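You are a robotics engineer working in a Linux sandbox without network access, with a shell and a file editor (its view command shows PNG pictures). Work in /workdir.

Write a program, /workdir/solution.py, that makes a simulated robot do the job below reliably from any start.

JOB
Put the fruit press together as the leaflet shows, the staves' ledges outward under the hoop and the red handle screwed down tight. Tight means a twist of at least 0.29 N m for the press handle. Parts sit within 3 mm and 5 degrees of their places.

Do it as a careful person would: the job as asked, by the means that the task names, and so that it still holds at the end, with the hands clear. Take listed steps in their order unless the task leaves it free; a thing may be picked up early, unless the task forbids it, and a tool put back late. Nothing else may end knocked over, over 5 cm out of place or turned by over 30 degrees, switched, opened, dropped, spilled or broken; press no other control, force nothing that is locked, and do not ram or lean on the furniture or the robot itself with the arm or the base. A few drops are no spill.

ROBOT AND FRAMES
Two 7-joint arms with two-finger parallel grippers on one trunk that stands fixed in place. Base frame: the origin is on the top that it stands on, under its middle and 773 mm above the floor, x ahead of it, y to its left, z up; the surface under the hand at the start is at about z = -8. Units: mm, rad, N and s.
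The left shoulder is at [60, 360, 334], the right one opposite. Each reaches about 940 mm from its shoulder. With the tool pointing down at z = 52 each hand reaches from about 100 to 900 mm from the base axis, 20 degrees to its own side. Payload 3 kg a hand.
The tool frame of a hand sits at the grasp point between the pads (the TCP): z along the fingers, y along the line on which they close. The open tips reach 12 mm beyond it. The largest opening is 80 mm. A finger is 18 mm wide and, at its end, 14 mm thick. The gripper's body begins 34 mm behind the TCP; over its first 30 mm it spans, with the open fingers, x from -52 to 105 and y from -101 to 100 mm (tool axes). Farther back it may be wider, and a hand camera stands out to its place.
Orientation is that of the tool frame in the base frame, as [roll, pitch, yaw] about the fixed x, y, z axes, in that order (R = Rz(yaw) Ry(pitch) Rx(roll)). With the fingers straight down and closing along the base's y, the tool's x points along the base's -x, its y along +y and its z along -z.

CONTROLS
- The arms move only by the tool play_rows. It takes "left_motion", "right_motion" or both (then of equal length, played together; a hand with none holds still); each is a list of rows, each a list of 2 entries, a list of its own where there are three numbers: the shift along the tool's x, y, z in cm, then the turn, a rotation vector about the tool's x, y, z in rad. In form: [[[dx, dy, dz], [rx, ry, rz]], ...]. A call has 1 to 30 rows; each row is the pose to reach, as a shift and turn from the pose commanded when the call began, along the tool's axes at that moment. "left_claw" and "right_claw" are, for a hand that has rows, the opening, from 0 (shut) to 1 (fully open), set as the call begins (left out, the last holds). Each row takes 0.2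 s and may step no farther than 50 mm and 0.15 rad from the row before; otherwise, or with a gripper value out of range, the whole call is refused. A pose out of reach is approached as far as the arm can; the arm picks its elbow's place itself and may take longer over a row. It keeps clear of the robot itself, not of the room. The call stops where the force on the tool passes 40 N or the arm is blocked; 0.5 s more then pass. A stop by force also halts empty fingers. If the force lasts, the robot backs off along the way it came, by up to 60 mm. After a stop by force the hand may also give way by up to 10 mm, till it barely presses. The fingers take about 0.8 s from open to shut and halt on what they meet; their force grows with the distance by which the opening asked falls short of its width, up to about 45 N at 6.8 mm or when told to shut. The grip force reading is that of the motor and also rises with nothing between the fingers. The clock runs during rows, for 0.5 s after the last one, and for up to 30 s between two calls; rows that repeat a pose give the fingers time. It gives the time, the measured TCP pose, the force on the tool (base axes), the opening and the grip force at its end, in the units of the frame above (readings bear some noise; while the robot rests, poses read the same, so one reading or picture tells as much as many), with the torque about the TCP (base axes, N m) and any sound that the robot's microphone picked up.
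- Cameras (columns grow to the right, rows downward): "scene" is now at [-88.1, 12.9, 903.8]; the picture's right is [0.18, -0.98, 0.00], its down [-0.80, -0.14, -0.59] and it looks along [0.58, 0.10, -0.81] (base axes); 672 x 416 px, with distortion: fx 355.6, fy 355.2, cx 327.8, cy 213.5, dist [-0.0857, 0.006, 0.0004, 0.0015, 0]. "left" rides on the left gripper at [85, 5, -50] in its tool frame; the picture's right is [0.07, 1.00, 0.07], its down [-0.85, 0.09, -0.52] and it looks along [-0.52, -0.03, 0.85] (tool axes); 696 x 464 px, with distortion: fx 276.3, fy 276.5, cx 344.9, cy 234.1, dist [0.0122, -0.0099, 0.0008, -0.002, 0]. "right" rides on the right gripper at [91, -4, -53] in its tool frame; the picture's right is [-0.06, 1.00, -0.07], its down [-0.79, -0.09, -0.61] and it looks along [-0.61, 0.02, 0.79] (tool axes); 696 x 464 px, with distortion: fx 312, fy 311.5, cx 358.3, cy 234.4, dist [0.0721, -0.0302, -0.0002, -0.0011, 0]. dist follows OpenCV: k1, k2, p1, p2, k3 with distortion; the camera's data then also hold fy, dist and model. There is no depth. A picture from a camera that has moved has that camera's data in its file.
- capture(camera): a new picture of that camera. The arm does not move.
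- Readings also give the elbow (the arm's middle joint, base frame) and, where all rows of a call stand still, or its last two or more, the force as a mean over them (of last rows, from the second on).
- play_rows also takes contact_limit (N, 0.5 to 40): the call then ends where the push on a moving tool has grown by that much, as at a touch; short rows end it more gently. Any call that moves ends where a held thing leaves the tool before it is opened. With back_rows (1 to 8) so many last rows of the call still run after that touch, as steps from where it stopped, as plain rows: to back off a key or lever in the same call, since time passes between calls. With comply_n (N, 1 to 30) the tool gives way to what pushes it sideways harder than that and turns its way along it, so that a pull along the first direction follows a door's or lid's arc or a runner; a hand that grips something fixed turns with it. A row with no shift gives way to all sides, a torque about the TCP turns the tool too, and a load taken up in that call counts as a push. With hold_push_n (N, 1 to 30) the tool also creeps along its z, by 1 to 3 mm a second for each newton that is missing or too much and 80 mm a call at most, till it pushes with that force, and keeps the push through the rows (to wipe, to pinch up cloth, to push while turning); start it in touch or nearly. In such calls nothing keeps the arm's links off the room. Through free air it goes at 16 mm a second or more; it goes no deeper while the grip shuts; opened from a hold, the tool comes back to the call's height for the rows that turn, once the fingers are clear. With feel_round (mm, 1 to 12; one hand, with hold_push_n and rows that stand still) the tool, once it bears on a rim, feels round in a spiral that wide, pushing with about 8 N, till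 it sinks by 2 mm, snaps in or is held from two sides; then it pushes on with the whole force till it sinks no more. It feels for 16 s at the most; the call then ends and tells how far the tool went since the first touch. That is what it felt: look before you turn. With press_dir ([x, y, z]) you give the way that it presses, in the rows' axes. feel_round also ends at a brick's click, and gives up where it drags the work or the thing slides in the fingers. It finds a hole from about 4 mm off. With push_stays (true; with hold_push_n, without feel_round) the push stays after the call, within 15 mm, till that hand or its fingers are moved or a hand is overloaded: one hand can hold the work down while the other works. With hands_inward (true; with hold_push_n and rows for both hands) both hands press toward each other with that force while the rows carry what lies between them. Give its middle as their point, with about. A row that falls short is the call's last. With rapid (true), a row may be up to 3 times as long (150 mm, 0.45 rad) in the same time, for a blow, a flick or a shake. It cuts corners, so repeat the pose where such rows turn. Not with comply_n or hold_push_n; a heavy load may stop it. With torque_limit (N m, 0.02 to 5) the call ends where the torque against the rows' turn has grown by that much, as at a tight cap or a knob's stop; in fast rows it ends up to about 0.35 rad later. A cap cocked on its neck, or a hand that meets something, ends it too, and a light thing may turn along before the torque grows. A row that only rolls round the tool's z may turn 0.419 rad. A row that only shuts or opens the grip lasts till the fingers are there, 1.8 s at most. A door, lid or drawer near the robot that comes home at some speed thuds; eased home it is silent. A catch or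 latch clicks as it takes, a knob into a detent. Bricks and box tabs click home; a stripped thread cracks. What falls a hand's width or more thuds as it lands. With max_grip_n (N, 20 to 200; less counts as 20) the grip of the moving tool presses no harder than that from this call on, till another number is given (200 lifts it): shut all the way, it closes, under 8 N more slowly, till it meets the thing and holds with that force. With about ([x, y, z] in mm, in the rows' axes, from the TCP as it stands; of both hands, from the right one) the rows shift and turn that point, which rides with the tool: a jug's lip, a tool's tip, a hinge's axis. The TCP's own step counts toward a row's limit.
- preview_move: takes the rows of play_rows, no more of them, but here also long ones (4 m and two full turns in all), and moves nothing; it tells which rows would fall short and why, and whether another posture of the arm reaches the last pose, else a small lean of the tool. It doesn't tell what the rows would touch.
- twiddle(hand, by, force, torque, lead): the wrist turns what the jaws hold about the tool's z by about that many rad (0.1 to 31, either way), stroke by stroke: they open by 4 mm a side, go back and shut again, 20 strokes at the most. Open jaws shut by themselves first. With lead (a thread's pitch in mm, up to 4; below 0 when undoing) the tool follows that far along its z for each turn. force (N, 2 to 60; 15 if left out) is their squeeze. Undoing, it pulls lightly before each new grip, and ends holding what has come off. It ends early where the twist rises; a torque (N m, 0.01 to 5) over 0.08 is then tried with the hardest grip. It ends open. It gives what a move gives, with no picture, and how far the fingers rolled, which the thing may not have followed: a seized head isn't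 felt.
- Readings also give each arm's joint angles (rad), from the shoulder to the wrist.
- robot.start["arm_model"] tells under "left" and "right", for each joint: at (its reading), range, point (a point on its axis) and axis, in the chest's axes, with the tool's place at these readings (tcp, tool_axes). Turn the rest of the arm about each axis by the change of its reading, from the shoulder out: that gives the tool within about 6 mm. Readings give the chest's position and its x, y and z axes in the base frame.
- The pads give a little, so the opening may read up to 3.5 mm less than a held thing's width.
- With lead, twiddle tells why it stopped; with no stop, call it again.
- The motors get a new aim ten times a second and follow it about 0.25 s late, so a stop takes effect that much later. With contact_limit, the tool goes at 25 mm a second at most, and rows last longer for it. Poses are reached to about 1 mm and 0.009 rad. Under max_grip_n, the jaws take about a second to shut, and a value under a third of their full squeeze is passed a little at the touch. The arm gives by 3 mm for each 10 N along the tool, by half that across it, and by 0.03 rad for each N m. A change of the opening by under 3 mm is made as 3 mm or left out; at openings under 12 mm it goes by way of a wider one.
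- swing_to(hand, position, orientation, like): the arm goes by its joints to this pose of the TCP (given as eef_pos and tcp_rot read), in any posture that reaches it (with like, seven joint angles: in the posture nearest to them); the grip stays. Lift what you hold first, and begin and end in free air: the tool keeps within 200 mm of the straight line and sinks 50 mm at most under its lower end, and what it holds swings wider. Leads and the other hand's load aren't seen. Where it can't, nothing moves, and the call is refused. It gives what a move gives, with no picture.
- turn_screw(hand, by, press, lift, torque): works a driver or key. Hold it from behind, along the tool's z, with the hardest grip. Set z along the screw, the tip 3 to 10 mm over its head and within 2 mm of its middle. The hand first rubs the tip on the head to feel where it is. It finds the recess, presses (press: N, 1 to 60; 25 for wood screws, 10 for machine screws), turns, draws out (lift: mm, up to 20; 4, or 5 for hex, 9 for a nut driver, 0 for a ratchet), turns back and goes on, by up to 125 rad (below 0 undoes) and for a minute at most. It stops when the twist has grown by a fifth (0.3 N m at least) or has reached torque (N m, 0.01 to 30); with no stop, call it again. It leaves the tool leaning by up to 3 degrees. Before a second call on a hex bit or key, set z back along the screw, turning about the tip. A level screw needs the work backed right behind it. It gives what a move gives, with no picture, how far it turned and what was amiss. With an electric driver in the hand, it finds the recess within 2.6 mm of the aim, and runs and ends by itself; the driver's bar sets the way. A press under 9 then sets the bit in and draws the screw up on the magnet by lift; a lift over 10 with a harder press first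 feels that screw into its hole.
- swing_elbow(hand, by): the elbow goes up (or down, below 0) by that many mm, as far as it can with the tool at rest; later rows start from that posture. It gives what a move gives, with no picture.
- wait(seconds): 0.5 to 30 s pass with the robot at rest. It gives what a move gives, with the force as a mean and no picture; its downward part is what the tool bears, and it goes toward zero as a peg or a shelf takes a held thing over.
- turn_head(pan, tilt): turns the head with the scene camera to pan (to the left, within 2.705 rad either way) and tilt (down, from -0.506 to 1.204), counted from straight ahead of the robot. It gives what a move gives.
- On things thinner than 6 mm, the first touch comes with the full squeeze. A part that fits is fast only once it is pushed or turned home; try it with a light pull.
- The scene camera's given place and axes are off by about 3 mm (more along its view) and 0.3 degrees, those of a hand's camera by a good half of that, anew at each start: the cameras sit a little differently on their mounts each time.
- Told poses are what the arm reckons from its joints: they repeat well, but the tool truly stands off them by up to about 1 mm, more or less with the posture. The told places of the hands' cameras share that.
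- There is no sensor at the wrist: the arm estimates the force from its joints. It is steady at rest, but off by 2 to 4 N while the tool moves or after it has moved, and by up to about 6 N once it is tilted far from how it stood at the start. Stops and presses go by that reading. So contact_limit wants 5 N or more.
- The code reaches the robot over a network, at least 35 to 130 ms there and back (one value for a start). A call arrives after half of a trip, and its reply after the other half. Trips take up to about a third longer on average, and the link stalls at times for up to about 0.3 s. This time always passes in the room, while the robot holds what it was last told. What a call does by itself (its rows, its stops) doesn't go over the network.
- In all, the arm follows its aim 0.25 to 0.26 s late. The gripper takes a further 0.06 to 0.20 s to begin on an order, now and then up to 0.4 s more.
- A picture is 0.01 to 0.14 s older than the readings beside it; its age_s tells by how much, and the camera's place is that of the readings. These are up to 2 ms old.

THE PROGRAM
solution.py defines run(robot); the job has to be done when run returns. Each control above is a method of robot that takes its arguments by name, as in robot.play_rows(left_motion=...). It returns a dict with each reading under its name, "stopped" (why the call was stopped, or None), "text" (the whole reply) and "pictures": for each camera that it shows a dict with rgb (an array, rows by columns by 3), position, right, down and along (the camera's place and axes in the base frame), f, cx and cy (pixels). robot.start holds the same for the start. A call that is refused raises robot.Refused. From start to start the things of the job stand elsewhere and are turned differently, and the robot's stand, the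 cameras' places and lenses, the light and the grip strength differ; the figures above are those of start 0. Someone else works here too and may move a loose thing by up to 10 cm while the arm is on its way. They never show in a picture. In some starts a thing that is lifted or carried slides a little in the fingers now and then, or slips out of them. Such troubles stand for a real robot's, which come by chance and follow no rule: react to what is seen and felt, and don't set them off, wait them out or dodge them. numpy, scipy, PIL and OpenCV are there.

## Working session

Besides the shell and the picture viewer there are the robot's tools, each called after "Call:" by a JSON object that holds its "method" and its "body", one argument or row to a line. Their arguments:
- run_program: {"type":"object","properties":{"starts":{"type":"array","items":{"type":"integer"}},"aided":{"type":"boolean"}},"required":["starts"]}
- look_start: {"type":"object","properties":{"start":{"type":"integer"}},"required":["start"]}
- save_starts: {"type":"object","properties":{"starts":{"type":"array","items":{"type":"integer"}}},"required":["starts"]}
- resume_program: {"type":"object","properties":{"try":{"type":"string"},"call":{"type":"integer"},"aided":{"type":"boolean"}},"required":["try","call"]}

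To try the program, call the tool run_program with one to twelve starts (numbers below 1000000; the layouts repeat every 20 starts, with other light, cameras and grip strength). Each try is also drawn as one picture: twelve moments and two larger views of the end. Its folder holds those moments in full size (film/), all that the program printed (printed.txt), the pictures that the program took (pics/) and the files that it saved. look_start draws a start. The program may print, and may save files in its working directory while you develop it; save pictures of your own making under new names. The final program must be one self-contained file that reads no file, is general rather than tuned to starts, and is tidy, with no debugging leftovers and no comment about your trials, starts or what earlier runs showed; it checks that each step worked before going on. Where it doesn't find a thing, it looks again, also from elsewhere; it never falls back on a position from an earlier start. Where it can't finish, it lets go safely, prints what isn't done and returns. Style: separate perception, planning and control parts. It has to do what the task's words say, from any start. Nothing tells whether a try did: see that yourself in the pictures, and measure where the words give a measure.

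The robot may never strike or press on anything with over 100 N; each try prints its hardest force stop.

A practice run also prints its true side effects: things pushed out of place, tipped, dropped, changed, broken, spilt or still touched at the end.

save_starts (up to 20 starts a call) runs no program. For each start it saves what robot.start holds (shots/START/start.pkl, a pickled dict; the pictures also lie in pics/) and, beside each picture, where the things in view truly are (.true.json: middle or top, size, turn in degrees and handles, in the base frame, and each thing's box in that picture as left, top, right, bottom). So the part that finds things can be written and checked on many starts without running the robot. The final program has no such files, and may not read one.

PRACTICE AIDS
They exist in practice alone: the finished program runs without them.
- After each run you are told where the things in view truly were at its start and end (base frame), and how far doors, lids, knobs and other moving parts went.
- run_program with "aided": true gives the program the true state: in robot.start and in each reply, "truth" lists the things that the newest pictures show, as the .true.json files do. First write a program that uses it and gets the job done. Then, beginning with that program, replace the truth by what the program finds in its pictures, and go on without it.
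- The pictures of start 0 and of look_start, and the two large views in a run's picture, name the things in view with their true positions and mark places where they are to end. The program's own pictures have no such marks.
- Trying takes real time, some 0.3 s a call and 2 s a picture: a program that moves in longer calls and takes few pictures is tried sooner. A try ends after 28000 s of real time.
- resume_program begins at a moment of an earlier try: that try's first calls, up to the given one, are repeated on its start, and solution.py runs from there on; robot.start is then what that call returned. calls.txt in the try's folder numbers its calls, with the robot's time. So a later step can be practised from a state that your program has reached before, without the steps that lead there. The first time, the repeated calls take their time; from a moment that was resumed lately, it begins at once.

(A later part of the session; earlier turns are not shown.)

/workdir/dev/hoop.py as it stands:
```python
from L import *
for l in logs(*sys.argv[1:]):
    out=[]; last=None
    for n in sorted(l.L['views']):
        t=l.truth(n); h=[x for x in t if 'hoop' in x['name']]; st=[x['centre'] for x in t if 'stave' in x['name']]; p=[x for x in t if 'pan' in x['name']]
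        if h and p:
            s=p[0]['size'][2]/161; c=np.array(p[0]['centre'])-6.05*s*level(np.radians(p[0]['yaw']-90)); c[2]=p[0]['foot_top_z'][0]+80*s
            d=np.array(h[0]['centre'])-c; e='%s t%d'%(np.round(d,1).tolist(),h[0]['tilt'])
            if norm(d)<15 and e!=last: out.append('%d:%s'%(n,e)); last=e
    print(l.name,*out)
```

Call:
{"method": "run_program", "body": {
  "starts": [62,67,80,81,82,83,84,85,86,87,88,89],
  "aided": true
}}

```text
start 62: the program ran to its end; ended at 738 s after 469 calls; force stops 0; side effects: none; picture: runs/033_start62/film.png
truly, at the start (base frame, mm): fruit press pan middle [471.0, -31.0, 74.0], turned 104.0 degrees; press drain plate middle [534.0, 298.0, 36.0], turned -123.0 degrees; press stave middle [327.0, -411.0, 48.0], turned 89.0 degrees; press stave middle [341.0, -339.0, 48.0], turned 103.0 degrees; press stave middle [367.0, -247.0, 48.0], turned 84.0 degrees; press stave middle [444.0, -403.0, 48.0], turned 104.0 degrees; press stave middle [433.0, -334.0, 48.0], turned 84.0 degrees; press stave middle [459.0, -248.0, 48.0], turned 81.0 degrees; press stave middle [480.0, -426.0, 48.0], turned 73.0 degrees; press stave middle [485.0, -340.0, 48.0], turned 73.0 degrees; press stave middle [517.0, -263.0, 48.0], turned 84.0 degrees; press stave middle [558.0, -349.0, 48.0], turned 68.0 degrees; press hoop middle [387.0, 367.0, 12.0], turned 89.0 degrees; pressing plate middle [500.0, 206.0, 21.0], turned -131.0 degrees; round press block middle [637.0, 141.0, 13.0], turned -153.0 degrees; round press block middle [657.0, 225.0, 13.0], turned 62.0 degrees
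truly, at the end (base frame, mm): fruit press pan middle [471.0, -31.0, 74.0], turned 104.0 degrees; press drain plate middle [466.0, -32.0, 40.0], turned -118.0 degrees; press stave middle [454.0, 16.0, 53.0], turned -166.0 degrees; press stave middle [485.0, 15.0, 53.0], turned 158.0 degrees; press stave middle [509.0, -5.0, 53.0], turned 122.0 degrees; press stave middle [505.0, -66.0, 53.0], turned 50.0 degrees; press stave middle [517.0, -36.0, 53.0], turned 86.0 degrees; press stave middle [478.0, -83.0, 53.0], turned 14.0 degrees; press stave middle [447.0, -81.0, 53.0], turned -22.0 degrees; press stave middle [423.0, -60.0, 53.0], turned -58.0 degrees; press stave middle [415.0, -30.0, 53.0], turned -94.0 degrees; press stave middle [426.0, 0.0, 53.0], turned -130.0 degrees; press hoop middle [466.0, -33.0, 74.0], turned 103.0 degrees; pressing plate middle [466.0, -33.0, 83.0], turned -127.0 degrees; round press block middle [466.0, -33.0, 117.0], turned -149.0 degrees; round press block middle [466.0, -33.0, 104.0], turned 66.0 degrees
twist [0.71, 0.73]
[464] The press is together and its handle is tight.
last step 16 calls 469 real 1651

start 67: the program ran to its end; ended at 1195 s after 625 calls; force stops 0; side effects: none; picture: runs/033_start67/film.png
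truly, at the start (base frame, mm): fruit press pan middle [506.0, 39.0, 67.0], turned 98.0 degrees; press drain plate middle [691.0, 427.0, 26.0], turned -170.0 degrees; press stave middle [448.0, -340.0, 41.0], turned 90.0 degrees; press stave middle [414.0, -263.0, 41.0], turned 88.0 degrees; press stave middle [405.0, -186.0, 41.0], turned 74.0 degrees; press stave middle [487.0, -332.0, 41.0], turned 80.0 degrees; press stave middle [488.0, -261.0, 41.0], turned 95.0 degrees; press stave middle [487.0, -182.0, 41.0], turned 109.0 degrees; press stave middle [582.0, -340.0, 41.0], turned 91.0 degrees; press stave middle [595.0, -246.0, 41.0], turned 92.0 degrees; press stave middle [579.0, -182.0, 41.0], turned 91.0 degrees; press stave middle [672.0, -245.0, 41.0], turned 97.0 degrees; press hoop middle [404.0, 389.0, 6.0], turned 153.0 degrees; pressing plate middle [540.0, 266.0, 14.0], turned -115.0 degrees; round press block middle [592.0, 400.0, 6.0], turned 49.0 degrees; round press block middle [633.0, 347.0, 6.0], turned 122.0 degrees
truly, at the end (base frame, mm): fruit press pan middle [505.0, 37.0, 67.0], turned 71.0 degrees; press drain plate middle [500.0, 38.0, 33.0], turned -177.0 degrees; press stave middle [515.0, -10.0, 46.0], turned 17.0 degrees; press stave middle [516.0, 87.0, 46.0], turned 161.0 degrees; press stave middle [541.0, 8.0, 46.0], turned 53.0 degrees; press stave middle [459.0, 9.0, 46.0], turned -54.0 degrees; press stave middle [551.0, 38.0, 46.0], turned 89.0 degrees; press stave middle [542.0, 68.0, 46.0], turned 126.0 degrees; press stave middle [459.0, 69.0, 46.0], turned -126.0 degrees; press stave middle [484.0, 88.0, 46.0], turned -163.0 degrees; press stave middle [449.0, 39.0, 46.0], turned -91.0 degrees; press stave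 middle [484.0, -9.0, 46.0], turned -19.0 degrees; press hoop middle [500.0, 40.0, 66.0], turned -108.0 degrees; pressing plate middle [501.0, 38.0, 75.0], turned -138.0 degrees; round press block middle [500.0, 39.0, 109.0], turned 26.0 degrees; round press block middle [500.0, 39.0, 96.0], turned 130.0 degrees
[121] stave: it slipped out of the fingers
[163] stave: it slipped out of the fingers
[220] stave: it slipped out of the fingers
twist [0.77, 0.89]
[621] The press is together and its handle is tight.
last step 16 calls 625 real 2439

start 80: the program ran to its end; ended at 766 s after 477 calls; force stops 1, the hardest at 40 N; side effects: none; picture: runs/033_start80/film.png
truly, at the start (base frame, mm): fruit press pan middle [571.0, 49.0, 67.0], turned 111.0 degrees; press drain plate middle [552.0, 426.0, 28.0], turned -160.0 degrees; press stave middle [409.0, -303.0, 41.0], turned 84.0 degrees; press stave middle [400.0, -226.0, 41.0], turned 93.0 degrees; press stave middle [399.0, -159.0, 41.0], turned 81.0 degrees; press stave middle [477.0, -318.0, 41.0], turned 88.0 degrees; press stave middle [512.0, -237.0, 41.0], turned 86.0 degrees; press stave middle [468.0, -151.0, 41.0], turned 107.0 degrees; press stave middle [556.0, -312.0, 41.0], turned 102.0 degrees; press stave middle [586.0, -241.0, 41.0], turned 92.0 degrees; press stave middle [551.0, -154.0, 41.0], turned 95.0 degrees; press stave middle [661.0, -226.0, 41.0], turned 101.0 degrees; press hoop middle [376.0, 427.0, 6.0], turned -153.0 degrees; pressing plate middle [527.0, 293.0, 13.0], turned 2.0 degrees; round press block middle [666.0, 306.0, 6.0], turned -122.0 degrees; round press block middle [537.0, 525.0, 3.0], turned -147.0 degrees
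truly, at the end (base frame, mm): fruit press pan middle [571.0, 49.0, 67.0], turned 111.0 degrees; press drain plate middle [565.0, 47.0, 33.0], turned -158.0 degrees; press stave middle [605.0, 79.0, 46.0], turned 128.0 degrees; press stave middle [547.0, 95.0, 46.0], turned -159.0 degrees; press stave middle [579.0, 96.0, 46.0], turned 165.0 degrees; press stave middle [606.0, 20.0, 46.0], turned 57.0 degrees; press stave middle [583.0, 0.0, 46.0], turned 21.0 degrees; press stave middle [616.0, 50.0, 46.0], turned 93.0 degrees; press stave middle [526.0, 16.0, 46.0], turned -51.0 degrees; press stave middle [514.0, 45.0, 46.0], turned -87.0 degrees; press stave middle [552.0, -2.0, 46.0], turned -15.0 degrees; press stave middle [522.0, 75.0, 46.0], turned -123.0 degrees; press hoop middle [565.0, 48.0, 67.0], turned -69.0 degrees; pressing plate middle [564.0, 47.0, 75.0], turned 6.0 degrees; round press block middle [564.0, 48.0, 96.0], turned -118.0 degrees; round press block middle [565.0, 48.0, 109.0], turned -142.0 degrees
twist [0.68, 0.58]
[473] The press is together and its handle is tight.
last step 16 calls 477 real 1651

start 81: the program ran to its end; ended at 798 s after 498 calls; force stops 1, the hardest at 40 N; side effects: none; picture: runs/033_start81/film.png
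truly, at the start (base frame, mm): fruit press pan middle [584.0, -1.0, 70.0], turned 115.0 degrees; press drain plate middle [672.0, 335.0, 30.0], turned -50.0 degrees; press stave middle [482.0, -367.0, 44.0], turned 77.0 degrees; press stave middle [449.0, -278.0, 44.0], turned 94.0 degrees; press stave middle [448.0, -202.0, 44.0], turned 84.0 degrees; press stave middle [516.0, -375.0, 44.0], turned 95.0 degrees; press stave middle [514.0, -300.0, 44.0], turned 85.0 degrees; press stave middle [544.0, -215.0, 44.0], turned 87.0 degrees; press stave middle [597.0, -366.0, 44.0], turned 74.0 degrees; press stave middle [590.0, -300.0, 44.0], turned 86.0 degrees; press stave middle [620.0, -218.0, 44.0], turned 87.0 degrees; press stave middle [676.0, -298.0, 44.0], turned 94.0 degrees; press hoop middle [520.0, 347.0, 8.0], turned 111.0 degrees; pressing plate middle [581.0, 223.0, 15.0], turned -76.0 degrees; round press block middle [741.0, 242.0, 8.0], turned 148.0 degrees; round press block middle [769.0, 462.0, 0.0], turned -78.0 degrees
truly, at the end (base frame, mm): fruit press pan middle [584.0, -1.0, 70.0], turned 115.0 degrees; press drain plate middle [579.0, -3.0, 35.0], turned -44.0 degrees; press stave middle [617.0, 32.0, 48.0], turned 133.0 degrees; press stave middle [557.0, 43.0, 48.0], turned -155.0 degrees; press stave middle [589.0, 47.0, 48.0], turned 169.0 degrees; press stave middle [631.0, 3.0, 48.0], turned 97.0 degrees; press stave middle [625.0, -29.0, 48.0], turned 61.0 degrees; press stave middle [601.0, -51.0, 48.0], turned 25.0 degrees; press stave middle [541.0, -38.0, 48.0], turned -47.0 degrees; press stave middle [569.0, -54.0, 48.0], turned -11.0 degrees; press stave middle [528.0, -9.0, 48.0], turned -83.0 degrees; press stave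 middle [534.0, 22.0, 48.0], turned -120.0 degrees; press hoop middle [579.0, -4.0, 70.0], turned 114.0 degrees; pressing plate middle [580.0, -3.0, 79.0], turned -72.0 degrees; round press block middle [579.0, -4.0, 100.0], turned 151.0 degrees; round press block middle [580.0, -3.0, 113.0], turned -74.0 degrees
[303] block: the left arm was stopped: stopped in row 6 (left hand): the force on the tool passed its limit at 40 N (the readings are from after the stop); the commanded pose is now the measured one
[310] block: it is not where it was
[321] block: it is not where it was
twist [0.77, 0.73]
[494] The press is together and its handle is tight.
last step 16 calls 498 real 1730

start 82: the program ran to its end; ended at 774 s after 493 calls; force stops 0; side effects: none; picture: runs/033_start82/film.png
truly, at the start (base frame, mm): fruit press pan middle [471.0, -31.0, 74.0], turned 104.0 degrees; press drain plate middle [534.0, 298.0, 36.0], turned -123.0 degrees; press stave middle [327.0, -411.0, 48.0], turned 89.0 degrees; press stave middle [341.0, -339.0, 48.0], turned 103.0 degrees; press stave middle [367.0, -247.0, 48.0], turned 84.0 degrees; press stave middle [444.0, -403.0, 48.0], turned 104.0 degrees; press stave middle [433.0, -334.0, 48.0], turned 84.0 degrees; press stave middle [459.0, -248.0, 48.0], turned 81.0 degrees; press stave middle [480.0, -426.0, 48.0], turned 73.0 degrees; press stave middle [485.0, -340.0, 48.0], turned 73.0 degrees; press stave middle [517.0, -263.0, 48.0], turned 84.0 degrees; press stave middle [558.0, -349.0, 48.0], turned 68.0 degrees; press hoop middle [387.0, 367.0, 12.0], turned 89.0 degrees; pressing plate middle [500.0, 206.0, 21.0], turned -131.0 degrees; round press block middle [637.0, 141.0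, 13.0], turned -153.0 degrees; round press block middle [657.0, 225.0, 13.0], turned 62.0 degrees
truly, at the end (base frame, mm): fruit press pan middle [400.0, -25.0, 74.0], turned 108.0 degrees; press drain plate middle [395.0, -26.0, 40.0], turned -118.0 degrees; press stave middle [411.0, 22.0, 53.0], turned 162.0 degrees; press stave middle [436.0, 3.0, 53.0], turned 126.0 degrees; press stave middle [447.0, -27.0, 53.0], turned 90.0 degrees; press stave middle [411.0, -76.0, 53.0], turned 18.0 degrees; press stave middle [437.0, -57.0, 53.0], turned 54.0 degrees; press stave middle [379.0, -76.0, 53.0], turned -18.0 degrees; press stave middle [354.0, -57.0, 53.0], turned -54.0 degrees; press stave middle [344.0, -26.0, 53.0], turned -90.0 degrees; press stave middle [354.0, 4.0, 53.0], turned -126.0 degrees; press stave middle [379.0, 22.0, 53.0], turned -162.0 degrees; press hoop middle [395.0, -27.0, 74.0], turned 108.0 degrees; pressing plate middle [395.0, -26.0, 83.0], turned -127.0 degrees; round press block middle [396.0, -27.0, 117.0], turned -150.0 degrees; round press block middle [394.0, -27.0, 104.0], turned 66.0 degrees
twist [0.65, 0.79]
[489] The press is together and its handle is tight.
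last step 16 calls 493 real 1722

start 83: the program ran to its end; ended at 718 s after 467 calls; force stops 0; side effects: none; picture: runs/033_start83/film.png
truly, at the start (base frame, mm): fruit press pan middle [509.0, 59.0, 69.0], turned 86.0 degrees; press drain plate middle [580.0, 394.0, 29.0], turned 137.0 degrees; press stave middle [398.0, -326.0, 43.0], turned 83.0 degrees; press stave middle [400.0, -240.0, 43.0], turned 98.0 degrees; press stave middle [435.0, -171.0, 43.0], turned 86.0 degrees; press stave middle [473.0, -340.0, 43.0], turned 92.0 degrees; press stave middle [510.0, -251.0, 43.0], turned 92.0 degrees; press stave middle [481.0, -176.0, 43.0], turned 85.0 degrees; press stave middle [566.0, -333.0, 43.0], turned 88.0 degrees; press stave middle [548.0, -268.0, 43.0], turned 86.0 degrees; press stave middle [588.0, -166.0, 43.0], turned 95.0 degrees; press stave middle [629.0, -256.0, 43.0], turned 88.0 degrees; press hoop middle [376.0, 404.0, 6.0], turned -160.0 degrees; pressing plate middle [467.0, 281.0, 14.0], turned 112.0 degrees; round press block middle [643.0, 248.0, 7.0], turned 90.0 degrees; round press block middle [641.0, 317.0, 7.0], turned 94.0 degrees
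truly, at the end (base frame, mm): fruit press pan middle [510.0, 59.0, 69.0], turned 86.0 degrees; press drain plate middle [504.0, 58.0, 34.0], turned 141.0 degrees; press stave middle [537.0, 99.0, 47.0], turned 140.0 degrees; press stave middle [508.0, 111.0, 47.0], turned 176.0 degrees; press stave middle [554.0, 72.0, 47.0], turned 104.0 degrees; press stave middle [552.0, 40.0, 47.0], turned 68.0 degrees; press stave middle [500.0, 8.0, 47.0], turned -4.0 degrees; press stave middle [531.0, 15.0, 47.0], turned 32.0 degrees; press stave middle [454.0, 47.0, 47.0], turned -76.0 degrees; press stave middle [470.0, 20.0, 47.0], turned -40.0 degrees; press stave middle [456.0, 79.0, 47.0], turned -112.0 degrees; press stave middle [477.0, 103.0, 47.0], turned -148.0 degrees; press hoop middle [504.0, 60.0, 68.0], turned -95.0 degrees; pressing plate middle [504.0, 59.0, 78.0], turned 116.0 degrees; round press block middle [504.0, 58.0, 98.0], turned 94.0 degrees; round press block middle [505.0, 59.0, 112.0], turned 98.0 degrees
twist [0.72, 0.7]
[462] The press is together and its handle is tight.
last step 16 calls 467 real 1676

start 84: the program ran to its end; ended at 768 s after 479 calls; force stops 0; side effects: none; picture: runs/033_start84/film.png
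truly, at the start (base frame, mm): fruit press pan middle [585.0, -59.0, 70.0], turned 81.0 degrees; press drain plate middle [631.0, 362.0, 31.0], turned -135.0 degrees; press stave middle [424.0, -409.0, 44.0], turned 98.0 degrees; press stave middle [421.0, -313.0, 44.0], turned 76.0 degrees; press stave middle [456.0, -243.0, 44.0], turned 85.0 degrees; press stave middle [499.0, -400.0, 44.0], turned 94.0 degrees; press stave middle [502.0, -349.0, 44.0], turned 101.0 degrees; press stave middle [554.0, -241.0, 44.0], turned 65.0 degrees; press stave middle [568.0, -407.0, 44.0], turned 75.0 degrees; press stave middle [581.0, -342.0, 44.0], turned 93.0 degrees; press stave middle [624.0, -253.0, 44.0], turned 81.0 degrees; press stave middle [662.0, -324.0, 44.0], turned 81.0 degrees; press hoop middle [468.0, 391.0, 5.0], turned -169.0 degrees; pressing plate middle [612.0, 188.0, 15.0], turned 50.0 degrees; round press block middle [719.0, 190.0, 8.0], turned -77.0 degrees; round press block middle [722.0, 301.0, 8.0], turned 144.0 degrees
truly, at the end (base frame, mm): fruit press pan middle [585.0, -60.0, 70.0], turned 78.0 degrees; press drain plate middle [580.0, -59.0, 35.0], turned -134.0 degrees; press stave middle [591.0, -8.0, 49.0], turned 168.0 degrees; press stave middle [619.0, -24.0, 49.0], turned 132.0 degrees; press stave middle [631.0, -54.0, 49.0], turned 95.0 degrees; press stave middle [624.0, -84.0, 49.0], turned 59.0 degrees; press stave middle [600.0, -105.0, 49.0], turned 24.0 degrees; press stave middle [569.0, -109.0, 49.0], turned -12.0 degrees; press stave middle [541.0, -93.0, 49.0], turned -48.0 degrees; press stave middle [528.0, -64.0, 49.0], turned -84.0 degrees; press stave middle [535.0, -32.0, 49.0], turned -120.0 degrees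; press stave middle [559.0, -11.0, 49.0], turned -156.0 degrees; press hoop middle [579.0, -57.0, 69.0], turned -102.0 degrees; pressing plate middle [579.0, -59.0, 79.0], turned 51.0 degrees; round press block middle [579.0, -59.0, 113.0], turned -76.0 degrees; round press block middle [580.0, -59.0, 99.0], turned 145.0 degrees
twist [1.07, 0.77]
[474] The press is together and its handle is tight.
last step 16 calls 479 real 1785

start 85: the program ran to its end; ended at 841 s after 491 calls; force stops 0; side effects: none; picture: runs/033_start85/film.png
truly, at the start (base frame, mm): fruit press pan middle [523.0, 70.0, 70.0], turned 105.0 degrees; press drain plate middle [496.0, 453.0, 29.0], turned -22.0 degrees; press stave middle [407.0, -341.0, 43.0], turned 103.0 degrees; press stave middle [394.0, -249.0, 43.0], turned 98.0 degrees; press stave middle [432.0, -151.0, 43.0], turned 80.0 degrees; press stave middle [483.0, -333.0, 43.0], turned 95.0 degrees; press stave middle [476.0, -254.0, 43.0], turned 103.0 degrees; press stave middle [478.0, -159.0, 43.0], turned 94.0 degrees; press stave middle [557.0, -317.0, 43.0], turned 101.0 degrees; press stave middle [559.0, -234.0, 43.0], turned 86.0 degrees; press stave middle [553.0, -164.0, 43.0], turned 77.0 degrees; press stave middle [635.0, -226.0, 43.0], turned 96.0 degrees; press hoop middle [383.0, 383.0, 5.0], turned -69.0 degrees; pressing plate middle [497.0, 307.0, 13.0], turned 70.0 degrees; round press block middle [598.0, 286.0, 5.0], turned -121.0 degrees; round press block middle [593.0, 357.0, 5.0], turned 53.0 degrees
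truly, at the end (base frame, mm): fruit press pan middle [523.0, 70.0, 70.0], turned 105.0 degrees; press drain plate middle [517.0, 68.0, 34.0], turned -18.0 degrees; press stave middle [563.0, 97.0, 48.0], turned 123.0 degrees; press stave middle [536.0, 119.0, 48.0], turned 159.0 degrees; press stave middle [503.0, 121.0, 48.0], turned -165.0 degrees; press stave middle [531.0, 16.0, 48.0], turned 15.0 degrees; press stave middle [571.0, 65.0, 48.0], turned 87.0 degrees; press stave middle [559.0, 34.0, 48.0], turned 51.0 degrees; press stave middle [498.0, 18.0, 48.0], turned -21.0 degrees; press stave middle [463.0, 71.0, 48.0], turned -93.0 degrees; press stave middle [472.0, 39.0, 48.0], turned -57.0 degrees; press stave middle [475.0, 102.0, 48.0], turned -129.0 degrees; press hoop middle [517.0, 68.0, 70.0], turned -76.0 degrees; pressing plate middle [517.0, 68.0, 79.0], turned 74.0 degrees; round press block middle [517.0, 67.0, 101.0], turned -132.0 degrees; round press block middle [518.0, 68.0, 115.0], turned 55.0 degrees
[245] hoop: it slipped out of the fingers
twist [0.62, 1.02]
[487] The press is together and its handle is tight.
last step 16 calls 491 real 1678

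start 86: the program ran to its end; ended at 820 s after 507 calls; force stops 0; side effects: none; picture: runs/033_start86/film.png
truly, at the start (base frame, mm): fruit press pan middle [496.0, 25.0, 76.0], turned 82.0 degrees; press drain plate middle [641.0, 321.0, 36.0], turned -32.0 degrees; press stave middle [304.0, -364.0, 49.0], turned 79.0 degrees; press stave middle [327.0, -289.0, 49.0], turned 84.0 degrees; press stave middle [318.0, -207.0, 49.0], turned 88.0 degrees; press stave middle [395.0, -378.0, 49.0], turned 84.0 degrees; press stave middle [378.0, -293.0, 49.0], turned 100.0 degrees; press stave middle [396.0, -213.0, 49.0], turned 74.0 degrees; press stave middle [457.0, -369.0, 49.0], turned 76.0 degrees; press stave middle [480.0, -305.0, 49.0], turned 84.0 degrees; press stave middle [469.0, -208.0, 49.0], turned 89.0 degrees; press stave middle [573.0, -299.0, 49.0], turned 84.0 degrees; press hoop middle [413.0, 353.0, 13.0], turned -138.0 degrees; pressing plate middle [488.0, 233.0, 21.0], turned -32.0 degrees; round press block middle [642.0, 184.0, 13.0], turned 140.0 degrees; round press block middle [518.0, 329.0, 13.0], turned -34.0 degrees
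truly, at the end (base frame, mm): fruit press pan middle [496.0, 25.0, 76.0], turned 81.0 degrees; press drain plate middle [490.0, 26.0, 41.0], turned -29.0 degrees; press stave middle [527.0, 63.0, 54.0], turned 135.0 degrees; press stave middle [498.0, 77.0, 54.0], turned 172.0 degrees; press stave middle [542.0, 34.0, 54.0], turned 99.0 degrees; press stave middle [514.0, -21.0, 54.0], turned 26.0 degrees; press stave middle [537.0, 2.0, 54.0], turned 63.0 degrees; press stave middle [482.0, -26.0, 54.0], turned -9.0 degrees; press stave middle [453.0, -12.0, 54.0], turned -45.0 degrees; press stave middle [443.0, 49.0, 54.0], turned -117.0 degrees; press stave middle [438.0, 17.0, 54.0], turned -80.0 degrees; press stave middle [466.0, 72.0, 54.0], turned -153.0 degrees; press hoop middle [490.0, 26.0, 75.0], turned -99.0 degrees; pressing plate middle [490.0, 25.0, 85.0], turned -24.0 degrees; round press block middle [489.0, 26.0, 106.0], turned 142.0 degrees; round press block middle [489.0, 25.0, 119.0], turned -31.0 degrees
[301] pressing plate: it slipped out of the fingers
twist [0.65, 0.72]
[503] The press is together and its handle is tight.
last step 16 calls 507 real 1784

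start 87: the program ran to its end; ended at 731 s after 464 calls; force stops 0; side effects: none; picture: runs/033_start87/film.png
truly, at the start (base frame, mm): fruit press pan middle [506.0, 39.0, 67.0], turned 98.0 degrees; press drain plate middle [691.0, 427.0, 26.0], turned -170.0 degrees; press stave middle [448.0, -340.0, 41.0], turned 90.0 degrees; press stave middle [414.0, -263.0, 41.0], turned 88.0 degrees; press stave middle [405.0, -186.0, 41.0], turned 74.0 degrees; press stave middle [487.0, -332.0, 41.0], turned 80.0 degrees; press stave middle [488.0, -261.0, 41.0], turned 95.0 degrees; press stave middle [487.0, -182.0, 41.0], turned 109.0 degrees; press stave middle [582.0, -340.0, 41.0], turned 91.0 degrees; press stave middle [595.0, -246.0, 41.0], turned 92.0 degrees; press stave middle [579.0, -182.0, 41.0], turned 91.0 degrees; press stave middle [672.0, -245.0, 41.0], turned 97.0 degrees; press hoop middle [404.0, 389.0, 6.0], turned 153.0 degrees; pressing plate middle [540.0, 266.0, 14.0], turned -115.0 degrees; round press block middle [592.0, 400.0, 6.0], turned 49.0 degrees; round press block middle [633.0, 347.0, 6.0], turned 122.0 degrees
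truly, at the end (base frame, mm): fruit press pan middle [506.0, 39.0, 67.0], turned 98.0 degrees; press drain plate middle [500.0, 38.0, 33.0], turned -151.0 degrees; press stave middle [525.0, 83.0, 46.0], turned 152.0 degrees; press stave middle [546.0, 60.0, 46.0], turned 116.0 degrees; press stave middle [494.0, 88.0, 46.0], turned -172.0 degrees; press stave middle [508.0, -12.0, 46.0], turned 9.0 degrees; press stave middle [536.0, 1.0, 46.0], turned 43.0 degrees; press stave middle [550.0, 29.0, 46.0], turned 80.0 degrees; press stave middle [455.0, 16.0, 46.0], turned -64.0 degrees; press stave middle [451.0, 47.0, 46.0], turned -100.0 degrees; press stave middle [477.0, -7.0, 46.0], turned -28.0 degrees; press stave middle [465.0, 75.0, 46.0], turned -136.0 degrees; press hoop middle [500.0, 38.0, 67.0], turned -82.0 degrees; pressing plate middle [500.0, 38.0, 75.0], turned -112.0 degrees; round press block middle [501.0, 39.0, 109.0], turned 53.0 degrees; round press block middle [500.0, 39.0, 96.0], turned 156.0 degrees
twist [0.62, 0.77]
[460] The press is together and its handle is tight.
last step 16 calls 464 real 1612

start 88: the program ran to its end; ended at 1402 s after 732 calls; force stops 0; side effects: none; picture: runs/033_start88/film.png
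truly, at the start (base frame, mm): fruit press pan middle [511.0, -54.0, 71.0], turned 96.0 degrees; press drain plate middle [580.0, 367.0, 33.0], turned 103.0 degrees; press stave middle [366.0, -403.0, 46.0], turned 67.0 degrees; press stave middle [390.0, -326.0, 46.0], turned 85.0 degrees; press stave middle [376.0, -234.0, 46.0], turned 68.0 degrees; press stave middle [457.0, -412.0, 46.0], turned 85.0 degrees; press stave middle [465.0, -333.0, 46.0], turned 85.0 degrees; press stave middle [472.0, -254.0, 46.0], turned 85.0 degrees; press stave middle [511.0, -408.0, 46.0], turned 65.0 degrees; press stave middle [559.0, -328.0, 46.0], turned 98.0 degrees; press stave middle [530.0, -258.0, 46.0], turned 85.0 degrees; press stave middle [587.0, -341.0, 46.0], turned 89.0 degrees; press hoop middle [396.0, 316.0, 10.0], turned -173.0 degrees; pressing plate middle [569.0, 167.0, 18.0], turned -9.0 degrees; round press block middle [712.0, 167.0, 10.0], turned -99.0 degrees; round press block middle [686.0, 245.0, 10.0], turned 157.0 degrees
truly, at the end (base frame, mm): fruit press pan middle [511.0, -54.0, 71.0], turned 93.0 degrees; press drain plate middle [506.0, -54.0, 37.0], turned 104.0 degrees; press stave middle [533.0, -12.0, 50.0], turned 147.0 degrees; press stave middle [554.0, -68.0, 50.0], turned 75.0 degrees; press stave middle [553.0, -36.0, 50.0], turned 111.0 degrees; press stave middle [537.0, -93.0, 50.0], turned 40.0 degrees; press stave middle [508.0, -105.0, 50.0], turned 4.0 degrees; press stave middle [478.0, -97.0, 50.0], turned -32.0 degrees; press stave middle [502.0, -4.0, 50.0], turned -177.0 degrees; press stave middle [456.0, -41.0, 50.0], turned -105.0 degrees; press stave middle [458.0, -73.0, 50.0], turned -69.0 degrees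; press stave middle [473.0, -15.0, 50.0], turned -141.0 degrees; press hoop middle [505.0, -53.0, 72.0], turned -86.0 degrees; pressing plate middle [506.0, -54.0, 80.0], turned -8.0 degrees; round press block middle [505.0, -54.0, 100.0], turned -96.0 degrees; round press block middle [505.0, -55.0, 113.0], turned 158.0 degrees
[124] stave: it slipped out of the fingers
[199] stave: it slipped out of the fingers
[284] stave: its top does not stick out of the fingers
[377] hoop: it slipped out of the fingers
[485] block: it slipped out of the fingers
twist [0.76, 0.87]
[727] The press is together and its handle is tight.
last step 16 calls 732 real 3084

start 89: the program ran to its end; ended at 1322 s after 666 calls; force stops 0; side effects: none; picture: runs/033_start89/film.png
truly, at the start (base frame, mm): fruit press pan middle [550.0, 115.0, 70.0], turned 70.0 degrees; press drain plate middle [536.0, 478.0, 29.0], turned -86.0 degrees; press stave middle [477.0, -273.0, 43.0], turned 88.0 degrees; press stave middle [450.0, -211.0, 43.0], turned 95.0 degrees; press stave middle [457.0, -107.0, 43.0], turned 110.0 degrees; press stave middle [536.0, -287.0, 43.0], turned 95.0 degrees; press stave middle [505.0, -206.0, 43.0], turned 83.0 degrees; press stave middle [520.0, -120.0, 43.0], turned 95.0 degrees; press stave middle [586.0, -275.0, 43.0], turned 88.0 degrees; press stave middle [607.0, -196.0, 43.0], turned 98.0 degrees; press stave middle [579.0, -98.0, 43.0], turned 111.0 degrees; press stave middle [673.0, -210.0, 43.0], turned 110.0 degrees; press hoop middle [359.0, 457.0, 3.0], turned -99.0 degrees; pressing plate middle [558.0, 352.0, 13.0], turned 159.0 degrees; round press block middle [670.0, 373.0, 5.0], turned 95.0 degrees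; round press block middle [653.0, 435.0, 5.0], turned 5.0 degrees
truly, at the end (base frame, mm): fruit press pan middle [550.0, 115.0, 70.0], turned 70.0 degrees; press drain plate middle [545.0, 117.0, 34.0], turned -81.0 degrees; press stave middle [559.0, 67.0, 48.0], turned 16.0 degrees; press stave middle [598.0, 116.0, 48.0], turned 88.0 degrees; press stave middle [587.0, 84.0, 48.0], turned 52.0 degrees; press stave middle [589.0, 147.0, 48.0], turned 124.0 degrees; press stave middle [563.0, 168.0, 48.0], turned 160.0 degrees; press stave middle [526.0, 67.0, 48.0], turned -19.0 degrees; press stave middle [491.0, 119.0, 48.0], turned -92.0 degrees; press stave middle [502.0, 150.0, 47.0], turned -128.0 degrees; press stave middle [500.0, 87.0, 48.0], turned -56.0 degrees; press stave middle [530.0, 169.0, 48.0], turned -164.0 degrees; press hoop middle [544.0, 118.0, 69.0], turned -109.0 degrees; pressing plate middle [546.0, 117.0, 79.0], turned 163.0 degrees; round press block middle [545.0, 117.0, 114.0], turned 96.0 degrees; round press block middle [545.0, 117.0, 101.0], turned 9.0 degrees
[140] stave: it slipped out of the fingers
[227] stave: it is not where it was
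[255] stave: the fingers shut on nothing
[258] stave: it slipped out of the fingers
[354] stave: it slipped out of the fingers
[476] block: it slipped out of the fingers
twist [0.83, 0.9]
[662] The press is together and its handle is tight.
last step 16 calls 666 real 2679
```

```bash
cd /workdir/dev; ./lg 033_67 1 700 200 | grep "track_pan\|CAL\|STEP" | awk '/track_pan/{y=$NF; if ((y-p)^2>1) print; p=y; next}{print}' | cut -c1-120 | tail -50; ./lg 033_80 1 700 260 | grep -B4 -A2 "40 N"; python3 hoop.py 033
```

```text
[17] CAL [500.19 37.85 -7.38] 0.9258 0.86 7.7 [-1.64 -1.21 -3.28] [-2.75 0.91 3.09]
[32] fit track_pan pan 0.87 [500.37 37.56 -7.38] moved [0.03 0.12 0. ] tilt 0.0 yaw 7.7
[37] STEP 1 stave
[54] CAL [501.2 38.54 -8.7 ] 0.9289 0.84 8.2 [-4.8 -1.49 3.95] [-5.2 8.85 -5.66]
[77] STEP 2 stave
[95] STEP 3 stave
[113] STEP 4 stave
[154] STEP 5 stave
[195] STEP 6 stave
[212] STEP 7 stave
[251] STEP 8 stave
[286] STEP 9 stave
[326] STEP 10 stave
[368] STEP 11 hoop
[414] STEP 12 pressing plate
[431] STEP 13 block
[447] STEP 14 block
[462] STEP 15 washer
[477] STEP 16 handle
[621] fit track_pan pan 0.62 [499.66 38.45 -7.38] moved [ 0.06 -0.1 0. ] tilt 0.0 yaw 17.5
[335] fit <genexpr> handle 0.52 [636.87 522.61 14.71] moved [ 0.04 -0.21 -0.29] tilt 179.1 yaw 2.6
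[335] GRIP left handle purpose 0 cost -1.4 w 25.2 open 41.2 depth 15.1 at [ 0. 0. 14.62] lean 0.00
[336] l 2 t=550 [636.7 523.1 32.7] [-3.14 -0.002 0.426] F [-1.2 1.0 -0.9] Tz 0.0 w 40.8 0.0 q [-0.5 0.7 0.2 2.0 -0.3 0.5 -2.8] 
[337] l 8 {act_limit: 7} t=552 [637.0 523.3 11.8] [-3.14 0.0 0.424] F [-0.4 -0.1 1.2] Tz 0.15 w 40.8 0.0 q [-0.5 0.7 0.2 2.0 -0.3 0.5 -2.8] 
[338] l 1 {left_claw: 0.0} t=553 [636.8 523.3 11.8] [-3.14 0.0 0.424] F [0.3 0.0 1.8] Tz 0.03 w 25.5 27.2 q [-0.5 0.7 0.2 2.0 -0.3 0.5 -2.8] row 1 (left hand): the force on the tool passed its limit at 40 N (the readings are from after the 
[339] l 20 t=558 [570.3 83.6 178.5] [-3.142 0.002 0.583] F [0.6 0.8 -1.7] Tz 0.03 w 25.5 27.7 q [-0.0 0.3 0.5 2.1 -0.2 0.8 -1.9] 
[340] l 2 t=559 [564.2 47.3 178.5] [-3.14 0.002 0.602] F [1.1 0.5 -0.9] Tz 0.02 w 25.5 26.9 q [0.0 0.4 0.5 2.0 -0.3 0.8 -1.8] 
033_62 249:[0.5, -0.6, 4.0] t4 269:[0.5, -0.6, -0.0] t0
033_67 388:[-1.4, 0.8, 6.5] t7 411:[0.6, 0.8, -0.5] t0 615:[0.3, 1.2, -0.5] t0
033_80 250:[-2.7, 2.0, 8.5] t7 270:[-0.7, 1.0, 0.5] t1
033_81 247:[1.2, -0.6, 2.0] t1 267:[0.2, -0.6, 1.0] t0
033_82 283:[2.4, -2.2, -0.0] t2 301:[0.4, -0.2, -0.0] t0
033_83 248:[0.7, 0.6, 0.5] t0 393:[0.7, -0.4, 0.5] t0 413:[-0.3, 0.6, 0.5] t0
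033_84 250:[-1.4, 2.1, 6.5] t7 271:[-0.4, 1.1, -0.5] t0 468:[-0.4, 1.8, -0.5] t0
033_85 280:[-0.2, 0.6, 2.5] t3 301:[-0.2, -0.4, 0.5] t0 385:[-0.2, 0.6, 0.5] t0 413:[-0.2, -0.4, 0.5] t0
033_86 254:[-3.3, 1.2, 8.5] t9 274:[0.7, 2.2, -0.5] t0 289:[-0.3, 0.2, -0.5] t0 410:[-0.3, 1.2, -0.5] t0 450:[-0.3, 0.2, -0.5] t0 497:[-0.3, 0.1, -0.5] t0
033_87 261:[-0.4, -1.2, 1.5] t2 341:[0.6, -0.2, 1.5] t1 359:[0.6, -0.2, 1.5] t2 369:[0.6, -0.2, 0.5] t2 399:[0.6, -0.2, 0.5] t1 439:[-0.4, -0.2, 0.5] t1
033_88 410:[-4.4, 2.6, 10.5] t11 431:[0.6, 3.6, 1.5] t2 447:[-0.4, 1.6, 2.5] t2 466:[-0.4, 1.6, 1.5] t2 623:[-0.4, 0.6, 1.5] t2 633:[-0.4, 1.6, 1.5] t1 721:[-0.4, 1.3, 1.5] t1
033_89 426:[0.6, 1.0, 2.5] t2 447:[-0.4, 2.0, 0.5] t0 580:[-0.4, 1.0, 0.5] t0
```

```bash
cd /workdir/dev; ./lg 033_81 298 335 230 | grep -v "fit_seated\|track_pan"; ./lg 033_81 1 30 200 | grep block
```

```text
[298] l 1 {left_claw: 0.76} t=472 [578.9 -3.7 117.3] [-3.141 0.01 0.595] F [-0.1 -0.5 -0.1] Tz -0.04 w 60.7 0.0 q [0.2 0.6 0.4 1.9 -0.3 0.7 -1.7] 
[299] l 3 t=473 [578.6 -3.5 172.1] [-3.141 0.01 0.595] F [-1.1 0.6 -1.2] Tz -0.38 w 60.7 0.1 q [0.2 0.5 0.5 1.9 -0.3 0.8 -1.8] 
[300] capture left
[300] STEP 14 block
[301] l 18 {left_claw: 0.78} t=479 [376.2 61.5 191.8] [-3.136 -0.131 -1.321] F [-1.0 -0.1 -0.3] Tz -0.1 w 63.6 0.1 q [1.5 -0.2 -0.8 2.7 -0.1 0.5 -3.6] 
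[302] l 7 t=481 [378.0 60.2 96.8] [3.131 -0.124 -1.319] F [0.2 2.6 -1.6] Tz -0.14 w 63.6 0.1 q [2.8 -0.3 -2.2 2.6 -0.6 0.3 -3.3] row 6 (left hand): the force on the tool passed its limit at 40 N (the readings are from after the 
[303] l 2 t=482 [378.5 60.1 97.6] [3.137 -0.125 -1.321] F [-0.2 2.3 -1.7] Tz -0.09 w 63.6 0.1 q [2.8 -0.3 -2.2 2.6 -0.6 0.3 -3.3] 
[303] PRINT block: the left arm was stopped: row 6 (left hand): the force on the tool passed its limit at 40 N (the readings are from after the stop); the commanded pose is now the measured one
[304] l 1 {left_claw: 0.87} t=483 [378.5 60.1 97.6] [3.137 -0.125 -1.321] F [-0.2 2.2 -1.6] Tz -0.09 w 69.6 0.0 q [2.8 -0.3 -2.2 2.6 -0.6 0.3 -3.3] 
[305] l 5 t=485 [377.0 60.3 193.4] [3.138 -0.125 -1.321] F [-0.2 1.2 -0.8] Tz 0.01 w 69.6 0.0 q [2.0 -0.4 -1.3 2.6 -0.6 0.6 -3.3] 
[306] l 3 t=487 [377.4 60.6 253.8] [3.137 -0.126 -1.32] F [-0.8 0.5 -0.2] Tz -0.1 w 69.6 0.0 q [1.8 -0.5 -1.1 2.6 -0.6 0.8 -3.3] 
[307] swing l 0 t=489 [377.7 60.4 253.8] [3.141 -0.127 -1.321] F [-1.1 1.3 -0.2] Tz -0.07 w 69.6 0.2 q [1.2 -0.3 -0.5 2.6 -0.1 0.7 -3.6] 
[308] l 18 {left_claw: 0.78} t=493 [380.3 68.4 200.6] [2.805 0.19 0.188] F [0.2 0.2 -2.1] Tz -0.08 w 62.5 0.0 q [1.1 -0.2 -0.5 2.7 0.6 0.6 -2.7] 
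[309] l 7 t=495 [379.4 68.6 53.8] [2.805 0.188 0.187] F [0.1 -1.6 -0.4] Tz -0.08 w 62.5 0.0 q [1.2 0.3 -0.4 2.5 1.4 0.5 -3.4] 
[310] capture left
[310] PRINT block: it is not where it was
[311] l 1 {left_claw: 0.86} t=496 [379.3 68.6 53.8] [2.805 0.188 0.187] F [0.1 -1.6 -0.4] Tz -0.08 w 68.5 0.0 q [1.2 0.3 -0.4 2.5 1.4 0.5 -3.4] 
[312] l 7 t=498 [379.7 68.8 192.7] [2.805 0.188 0.187] F [-0.7 1.2 -0.1] Tz -0.1 w 68.5 0.1 q [1.2 -0.2 -0.5 2.7 0.6 0.5 -2.7] 
[313] l 11 {left_claw: 1.0} t=501 [521.9 333.2 283.7] [3.142 -0.452 0.503] F [0.2 1.1 -0.5] Tz -0.16 w 79.5 0.1 q [0.4 -0.3 -0.3 2.6 -0.7 0.5 -2.0] 
[314] l 2 t=502 [521.8 332.9 283.4] [-3.142 -0.452 0.5] F [0.2 1.2 -0.5] Tz -0.16 w 79.5 0.1 q [0.4 -0.3 -0.3 2.6 -0.7 0.5 -2.0] 
[315] capture left
[316] l 8 {left_claw: 1.0} t=504 [692.6 360.6 281.0] [3.14 -0.255 0.499] F [-1.6 2.4 -1.3] Tz -0.11 w 79.5 0.0 q [0.4 0.2 -0.4 2.0 -0.1 0.7 -2.6] 
[317] l 2 t=505 [692.3 360.5 281.1] [3.14 -0.256 0.497] F [-1.5 2.4 -1.2] Tz -0.11 w 79.5 0.1 q [0.4 0.2 -0.4 2.0 -0.1 0.7 -2.6] 
[318] capture left
[318] fit fit_lying block 0.61 [769.86 463.1 -6.53] moved [-0.08 -0.02 1.57] tilt 0.0 yaw 0.0
[318] fit fit_lying block 0.61 [770.18 463.51 -5.44] moved [ 0.51 -0.18 -1.98] tilt 4.7 yaw 0.0
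[318] fit fit_lying block 0.48 [303.9 56.28 -2.77] moved [-2.06 -1.88 -3.46] tilt 0.0 yaw 0.0
[318] fit fit_lying block 0.52 [314.8 65.28 4.99] moved [3.89 5.97 4.2 ] tilt 20.8 yaw 1.9
[318] fit fit_lying block 0.47 [298.91 54.24 -7.46] moved [-1.91 -1.03 -2.5 ] tilt 0.0 yaw 0.0
[318] fit fit_lying block 0.48 [299.15 54.83 -5.3 ] moved [-1.15 -0.5 -0.84] tilt 5.4 yaw 0.0
[318] fit fit_lying block 0.54 [320. 67.8 10.13] moved [ 0.97 -1.46 0.54] tilt 0.0 yaw 0.0
[318] fit fit_lying block 0.67 [323.36 67.84 13.52] moved [5.41 1.67 3.67] tilt 24.0 yaw 0.3
[318] fit fit_lying washer 0.63 [321.99 280.48 -7.6 ] moved [ 1.73 -0.12 0.64] tilt 0.0 yaw 0.0
[318] fit fit_lying washer 0.64 [321.84 280.6 -7.55] moved [ 2.44 -0.48 -0.05] tilt 1.9 yaw 0.1
[318] fit fit_lying washer 0.50 [779.57 339.13 -8.84] moved [ 0.45 -0.07 -0.43] tilt 0.0 yaw 0.0
[318] fit fit_lying washer 0.53 [779.46 340.01 -3.07] moved [ 0.59 -0.32 -0.92] tilt 2.6 yaw -0.1
[318] fit fit_lying handle 0.71 [777.77 342.07 1.54] moved [-0.1 -0.04 -0.41] tilt 0.0 yaw 16.0
[318] fit fit_lying handle 0.70 [779.61 341.63 2.27] moved [ 1.64 -0.06 0.41] tilt 6.9 yaw 16.7
[319] l 15 {left_claw: 0.78} t=514 [319.0 80.0 192.0] [3.082 -0.216 -1.07] F [0.9 0.5 -0.8] Tz 0.14 w 62.5 0.0 q [1.0 -0.3 -0.2 2.9 0.2 0.4 -3.6] 
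[320] l 7 t=518 [318.7 79.9 55.1] [3.072 -0.215 -1.07] F [1.0 0.3 2.3] Tz -0.2 w 62.5 0.1 q [2.3 -0.9 -2.0 2.7 -1.7 0.6 -2.4] 
[321] capture left
[321] PRINT block: it is not where it was
[322] l 1 {left_claw: 0.86} t=520 [318.5 79.9 55.4] [3.077 -0.216 -1.072] F [0.1 -0.5 1.4] Tz -0.13 w 68.5 0.1 q [2.3 -0.9 -2.0 2.7 -1.7 0.6 -2.4] 
[323] l 7 t=522 [318.7 80.2 192.6] [3.082 -0.218 -1.072] F [0.3 -1.0 -0.2] Tz -0.12 w 68.5 0.0 q [1.9 -0.9 -1.4 2.8 -1.2 0.8 -2.6] 
[324] l 17 {left_claw: 1.0} t=526 [521.6 332.9 284.0] [-3.138 -0.455 0.499] F [-0.8 1.7 0.5] Tz -0.34 w 79.5 0.1 q [1.3 -0.8 -1.1 2.6 -1.3 1.0 -1.7] 
[325] l 2 t=526 [521.4 332.7 283.9] [-3.137 -0.457 0.497] F [-0.6 1.9 0.7] Tz -0.35 w 79.5 0.1 q [1.3 -0.8 -1.1 2.6 -1.3 1.0 -1.7] 
[326] capture left
[327] l 8 {left_claw: 1.0} t=529 [692.4 360.4 280.9] [-3.136 -0.26 0.497] F [-1.0 3.0 0.6] Tz -0.15 w 79.5 0.0 q [2.0 -0.8 -1.7 1.9 -1.1 1.1 -2.0] 
[328] l 2 t=530 [692.2 360.5 280.9] [-3.136 -0.262 0.497] F [-1.0 3.0 0.6] Tz -0.14 w 79.5 0.1 q [2.0 -0.8 -1.7 1.9 -1.1 1.1 -2.0] 
[329] capture left
[329] fit fit_lying block 0.59 [769.87 463.01 -8.85] moved [ 0.01 0.09 -0.47] tilt 0.0 yaw 0.0
[329] fit fit_lying block 0.58 [770.42 463.13 -7.62] moved [ 0.6 1.5 -3.06] tilt 4.1 yaw -0.2
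[329] fit fit_lying washer 0.62 [320.82 280.19 -8.47] moved [-0.6 -0.01 -0.06] tilt 0.0 yaw 0.0
[329] fit fit_lying washer 0.64 [320.53 280.29 -8.5 ] moved [ 1.8 -0.45 -0.92] tilt 2.7 yaw 0.1
[329] fit fit_lying washer 0.51 [778.83 339.45 -4.01] moved [ 0.47 -0.63 -0.31] tilt 0.0 yaw 0.0
[329] fit fit_lying washer 0.51 [778.81 339.93 -2.79] moved [ 0.41 0.21 -0.6 ] tilt 3.3 yaw -0.1
[329] fit fit_lying handle 0.70 [777.47 341.79 1.22] moved [ 0.05 -0.17 -1.44] tilt 0.0 yaw 15.9
[329] fit fit_lying handle 0.71 [777.76 342. 1.63] moved [-0.19 0.99 -1.8 ] tilt 1.4 yaw 16.0
[330] swing l 0 t=540 [692.0 360.3 281.1] [-3.138 -0.26 0.497] F [-0.5 -0.4 0.9] Tz -0.11 w 79.5 0.1 q [0.0 0.2 0.0 2.0 -0.2 0.7 -2.5] 
[331] l 7 {left_claw: 0.78} t=542 [769.8 463.2 192.6] [-3.142 -0.004 0.52] F [-0.1 -0.8 0.7] Tz -0.15 w 62.5 0.0 q [-0.2 0.7 0.0 1.5 -0.0 1.0 -2.8] 
[332] l 8 t=544 [770.0 464.1 35.7] [-3.142 -0.004 0.52] F [-0.6 2.6 0.8] Tz -0.13 w 62.5 0.0 q [-0.2 0.9 0.0 1.4 -0.0 0.8 -2.7] 
[333] capture left
[333] fit fit_lying block 0.67 [768.96 462.07 -5.62] moved [1.21 0.51 1.25] tilt 0.0 yaw 0.0
[333] fit fit_lying block 0.68 [769.21 462.24 -5.35] moved [1.61 0.69 1.54] tilt 0.5 yaw 0.0
[333] GRIP left block purpose 0 cost -1.5 w 46.6 open 62.6 depth 8.8 at [ 0. 0. 17.33] lean 0.00
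[334] l 2 t=546 [769.1 462.8 32.3] [-3.142 -0.005 0.52] F [-1.0 2.4 0.6] Tz -0.1 w 62.5 0.0 q [-0.2 0.9 0.0 1.4 -0.0 0.8 -2.7] 
[335] l 8 {act_limit: 7} t=548 [769.3 463.1 10.5] [-3.142 -0.004 0.52] F [-2.1 1.3 0.5] Tz -0.23 w 62.5 0.0 q [-0.2 1.0 0.0 1.4 -0.0 0.7 -2.7] 
[23] fit fit_lying block 0.71 [740.4 242.3 1.91] moved [0.35 0.23 0. ] tilt 0.0 yaw 0.0
[23] fit fit_lying block 0.71 [740.34 242.29 1.94] moved [ 1.14 0.06 -1.18] tilt 0.3 yaw -0.0
[23] fit fit_lying block 0.59 [769.83 463.22 -7.77] moved [-0.12 -0.07 0.65] tilt 0.0 yaw 0.0
[23] fit fit_lying block 0.66 [770.93 465.51 -8.33] moved [ 1.32 0.45 -2.76] tilt 11.9 yaw 0.3
[23] fit fit_lying block 0.53 [378.73 53.46 14.1 ] moved [4.87 3.64 4.24] tilt 19.0 yaw 0.1
```

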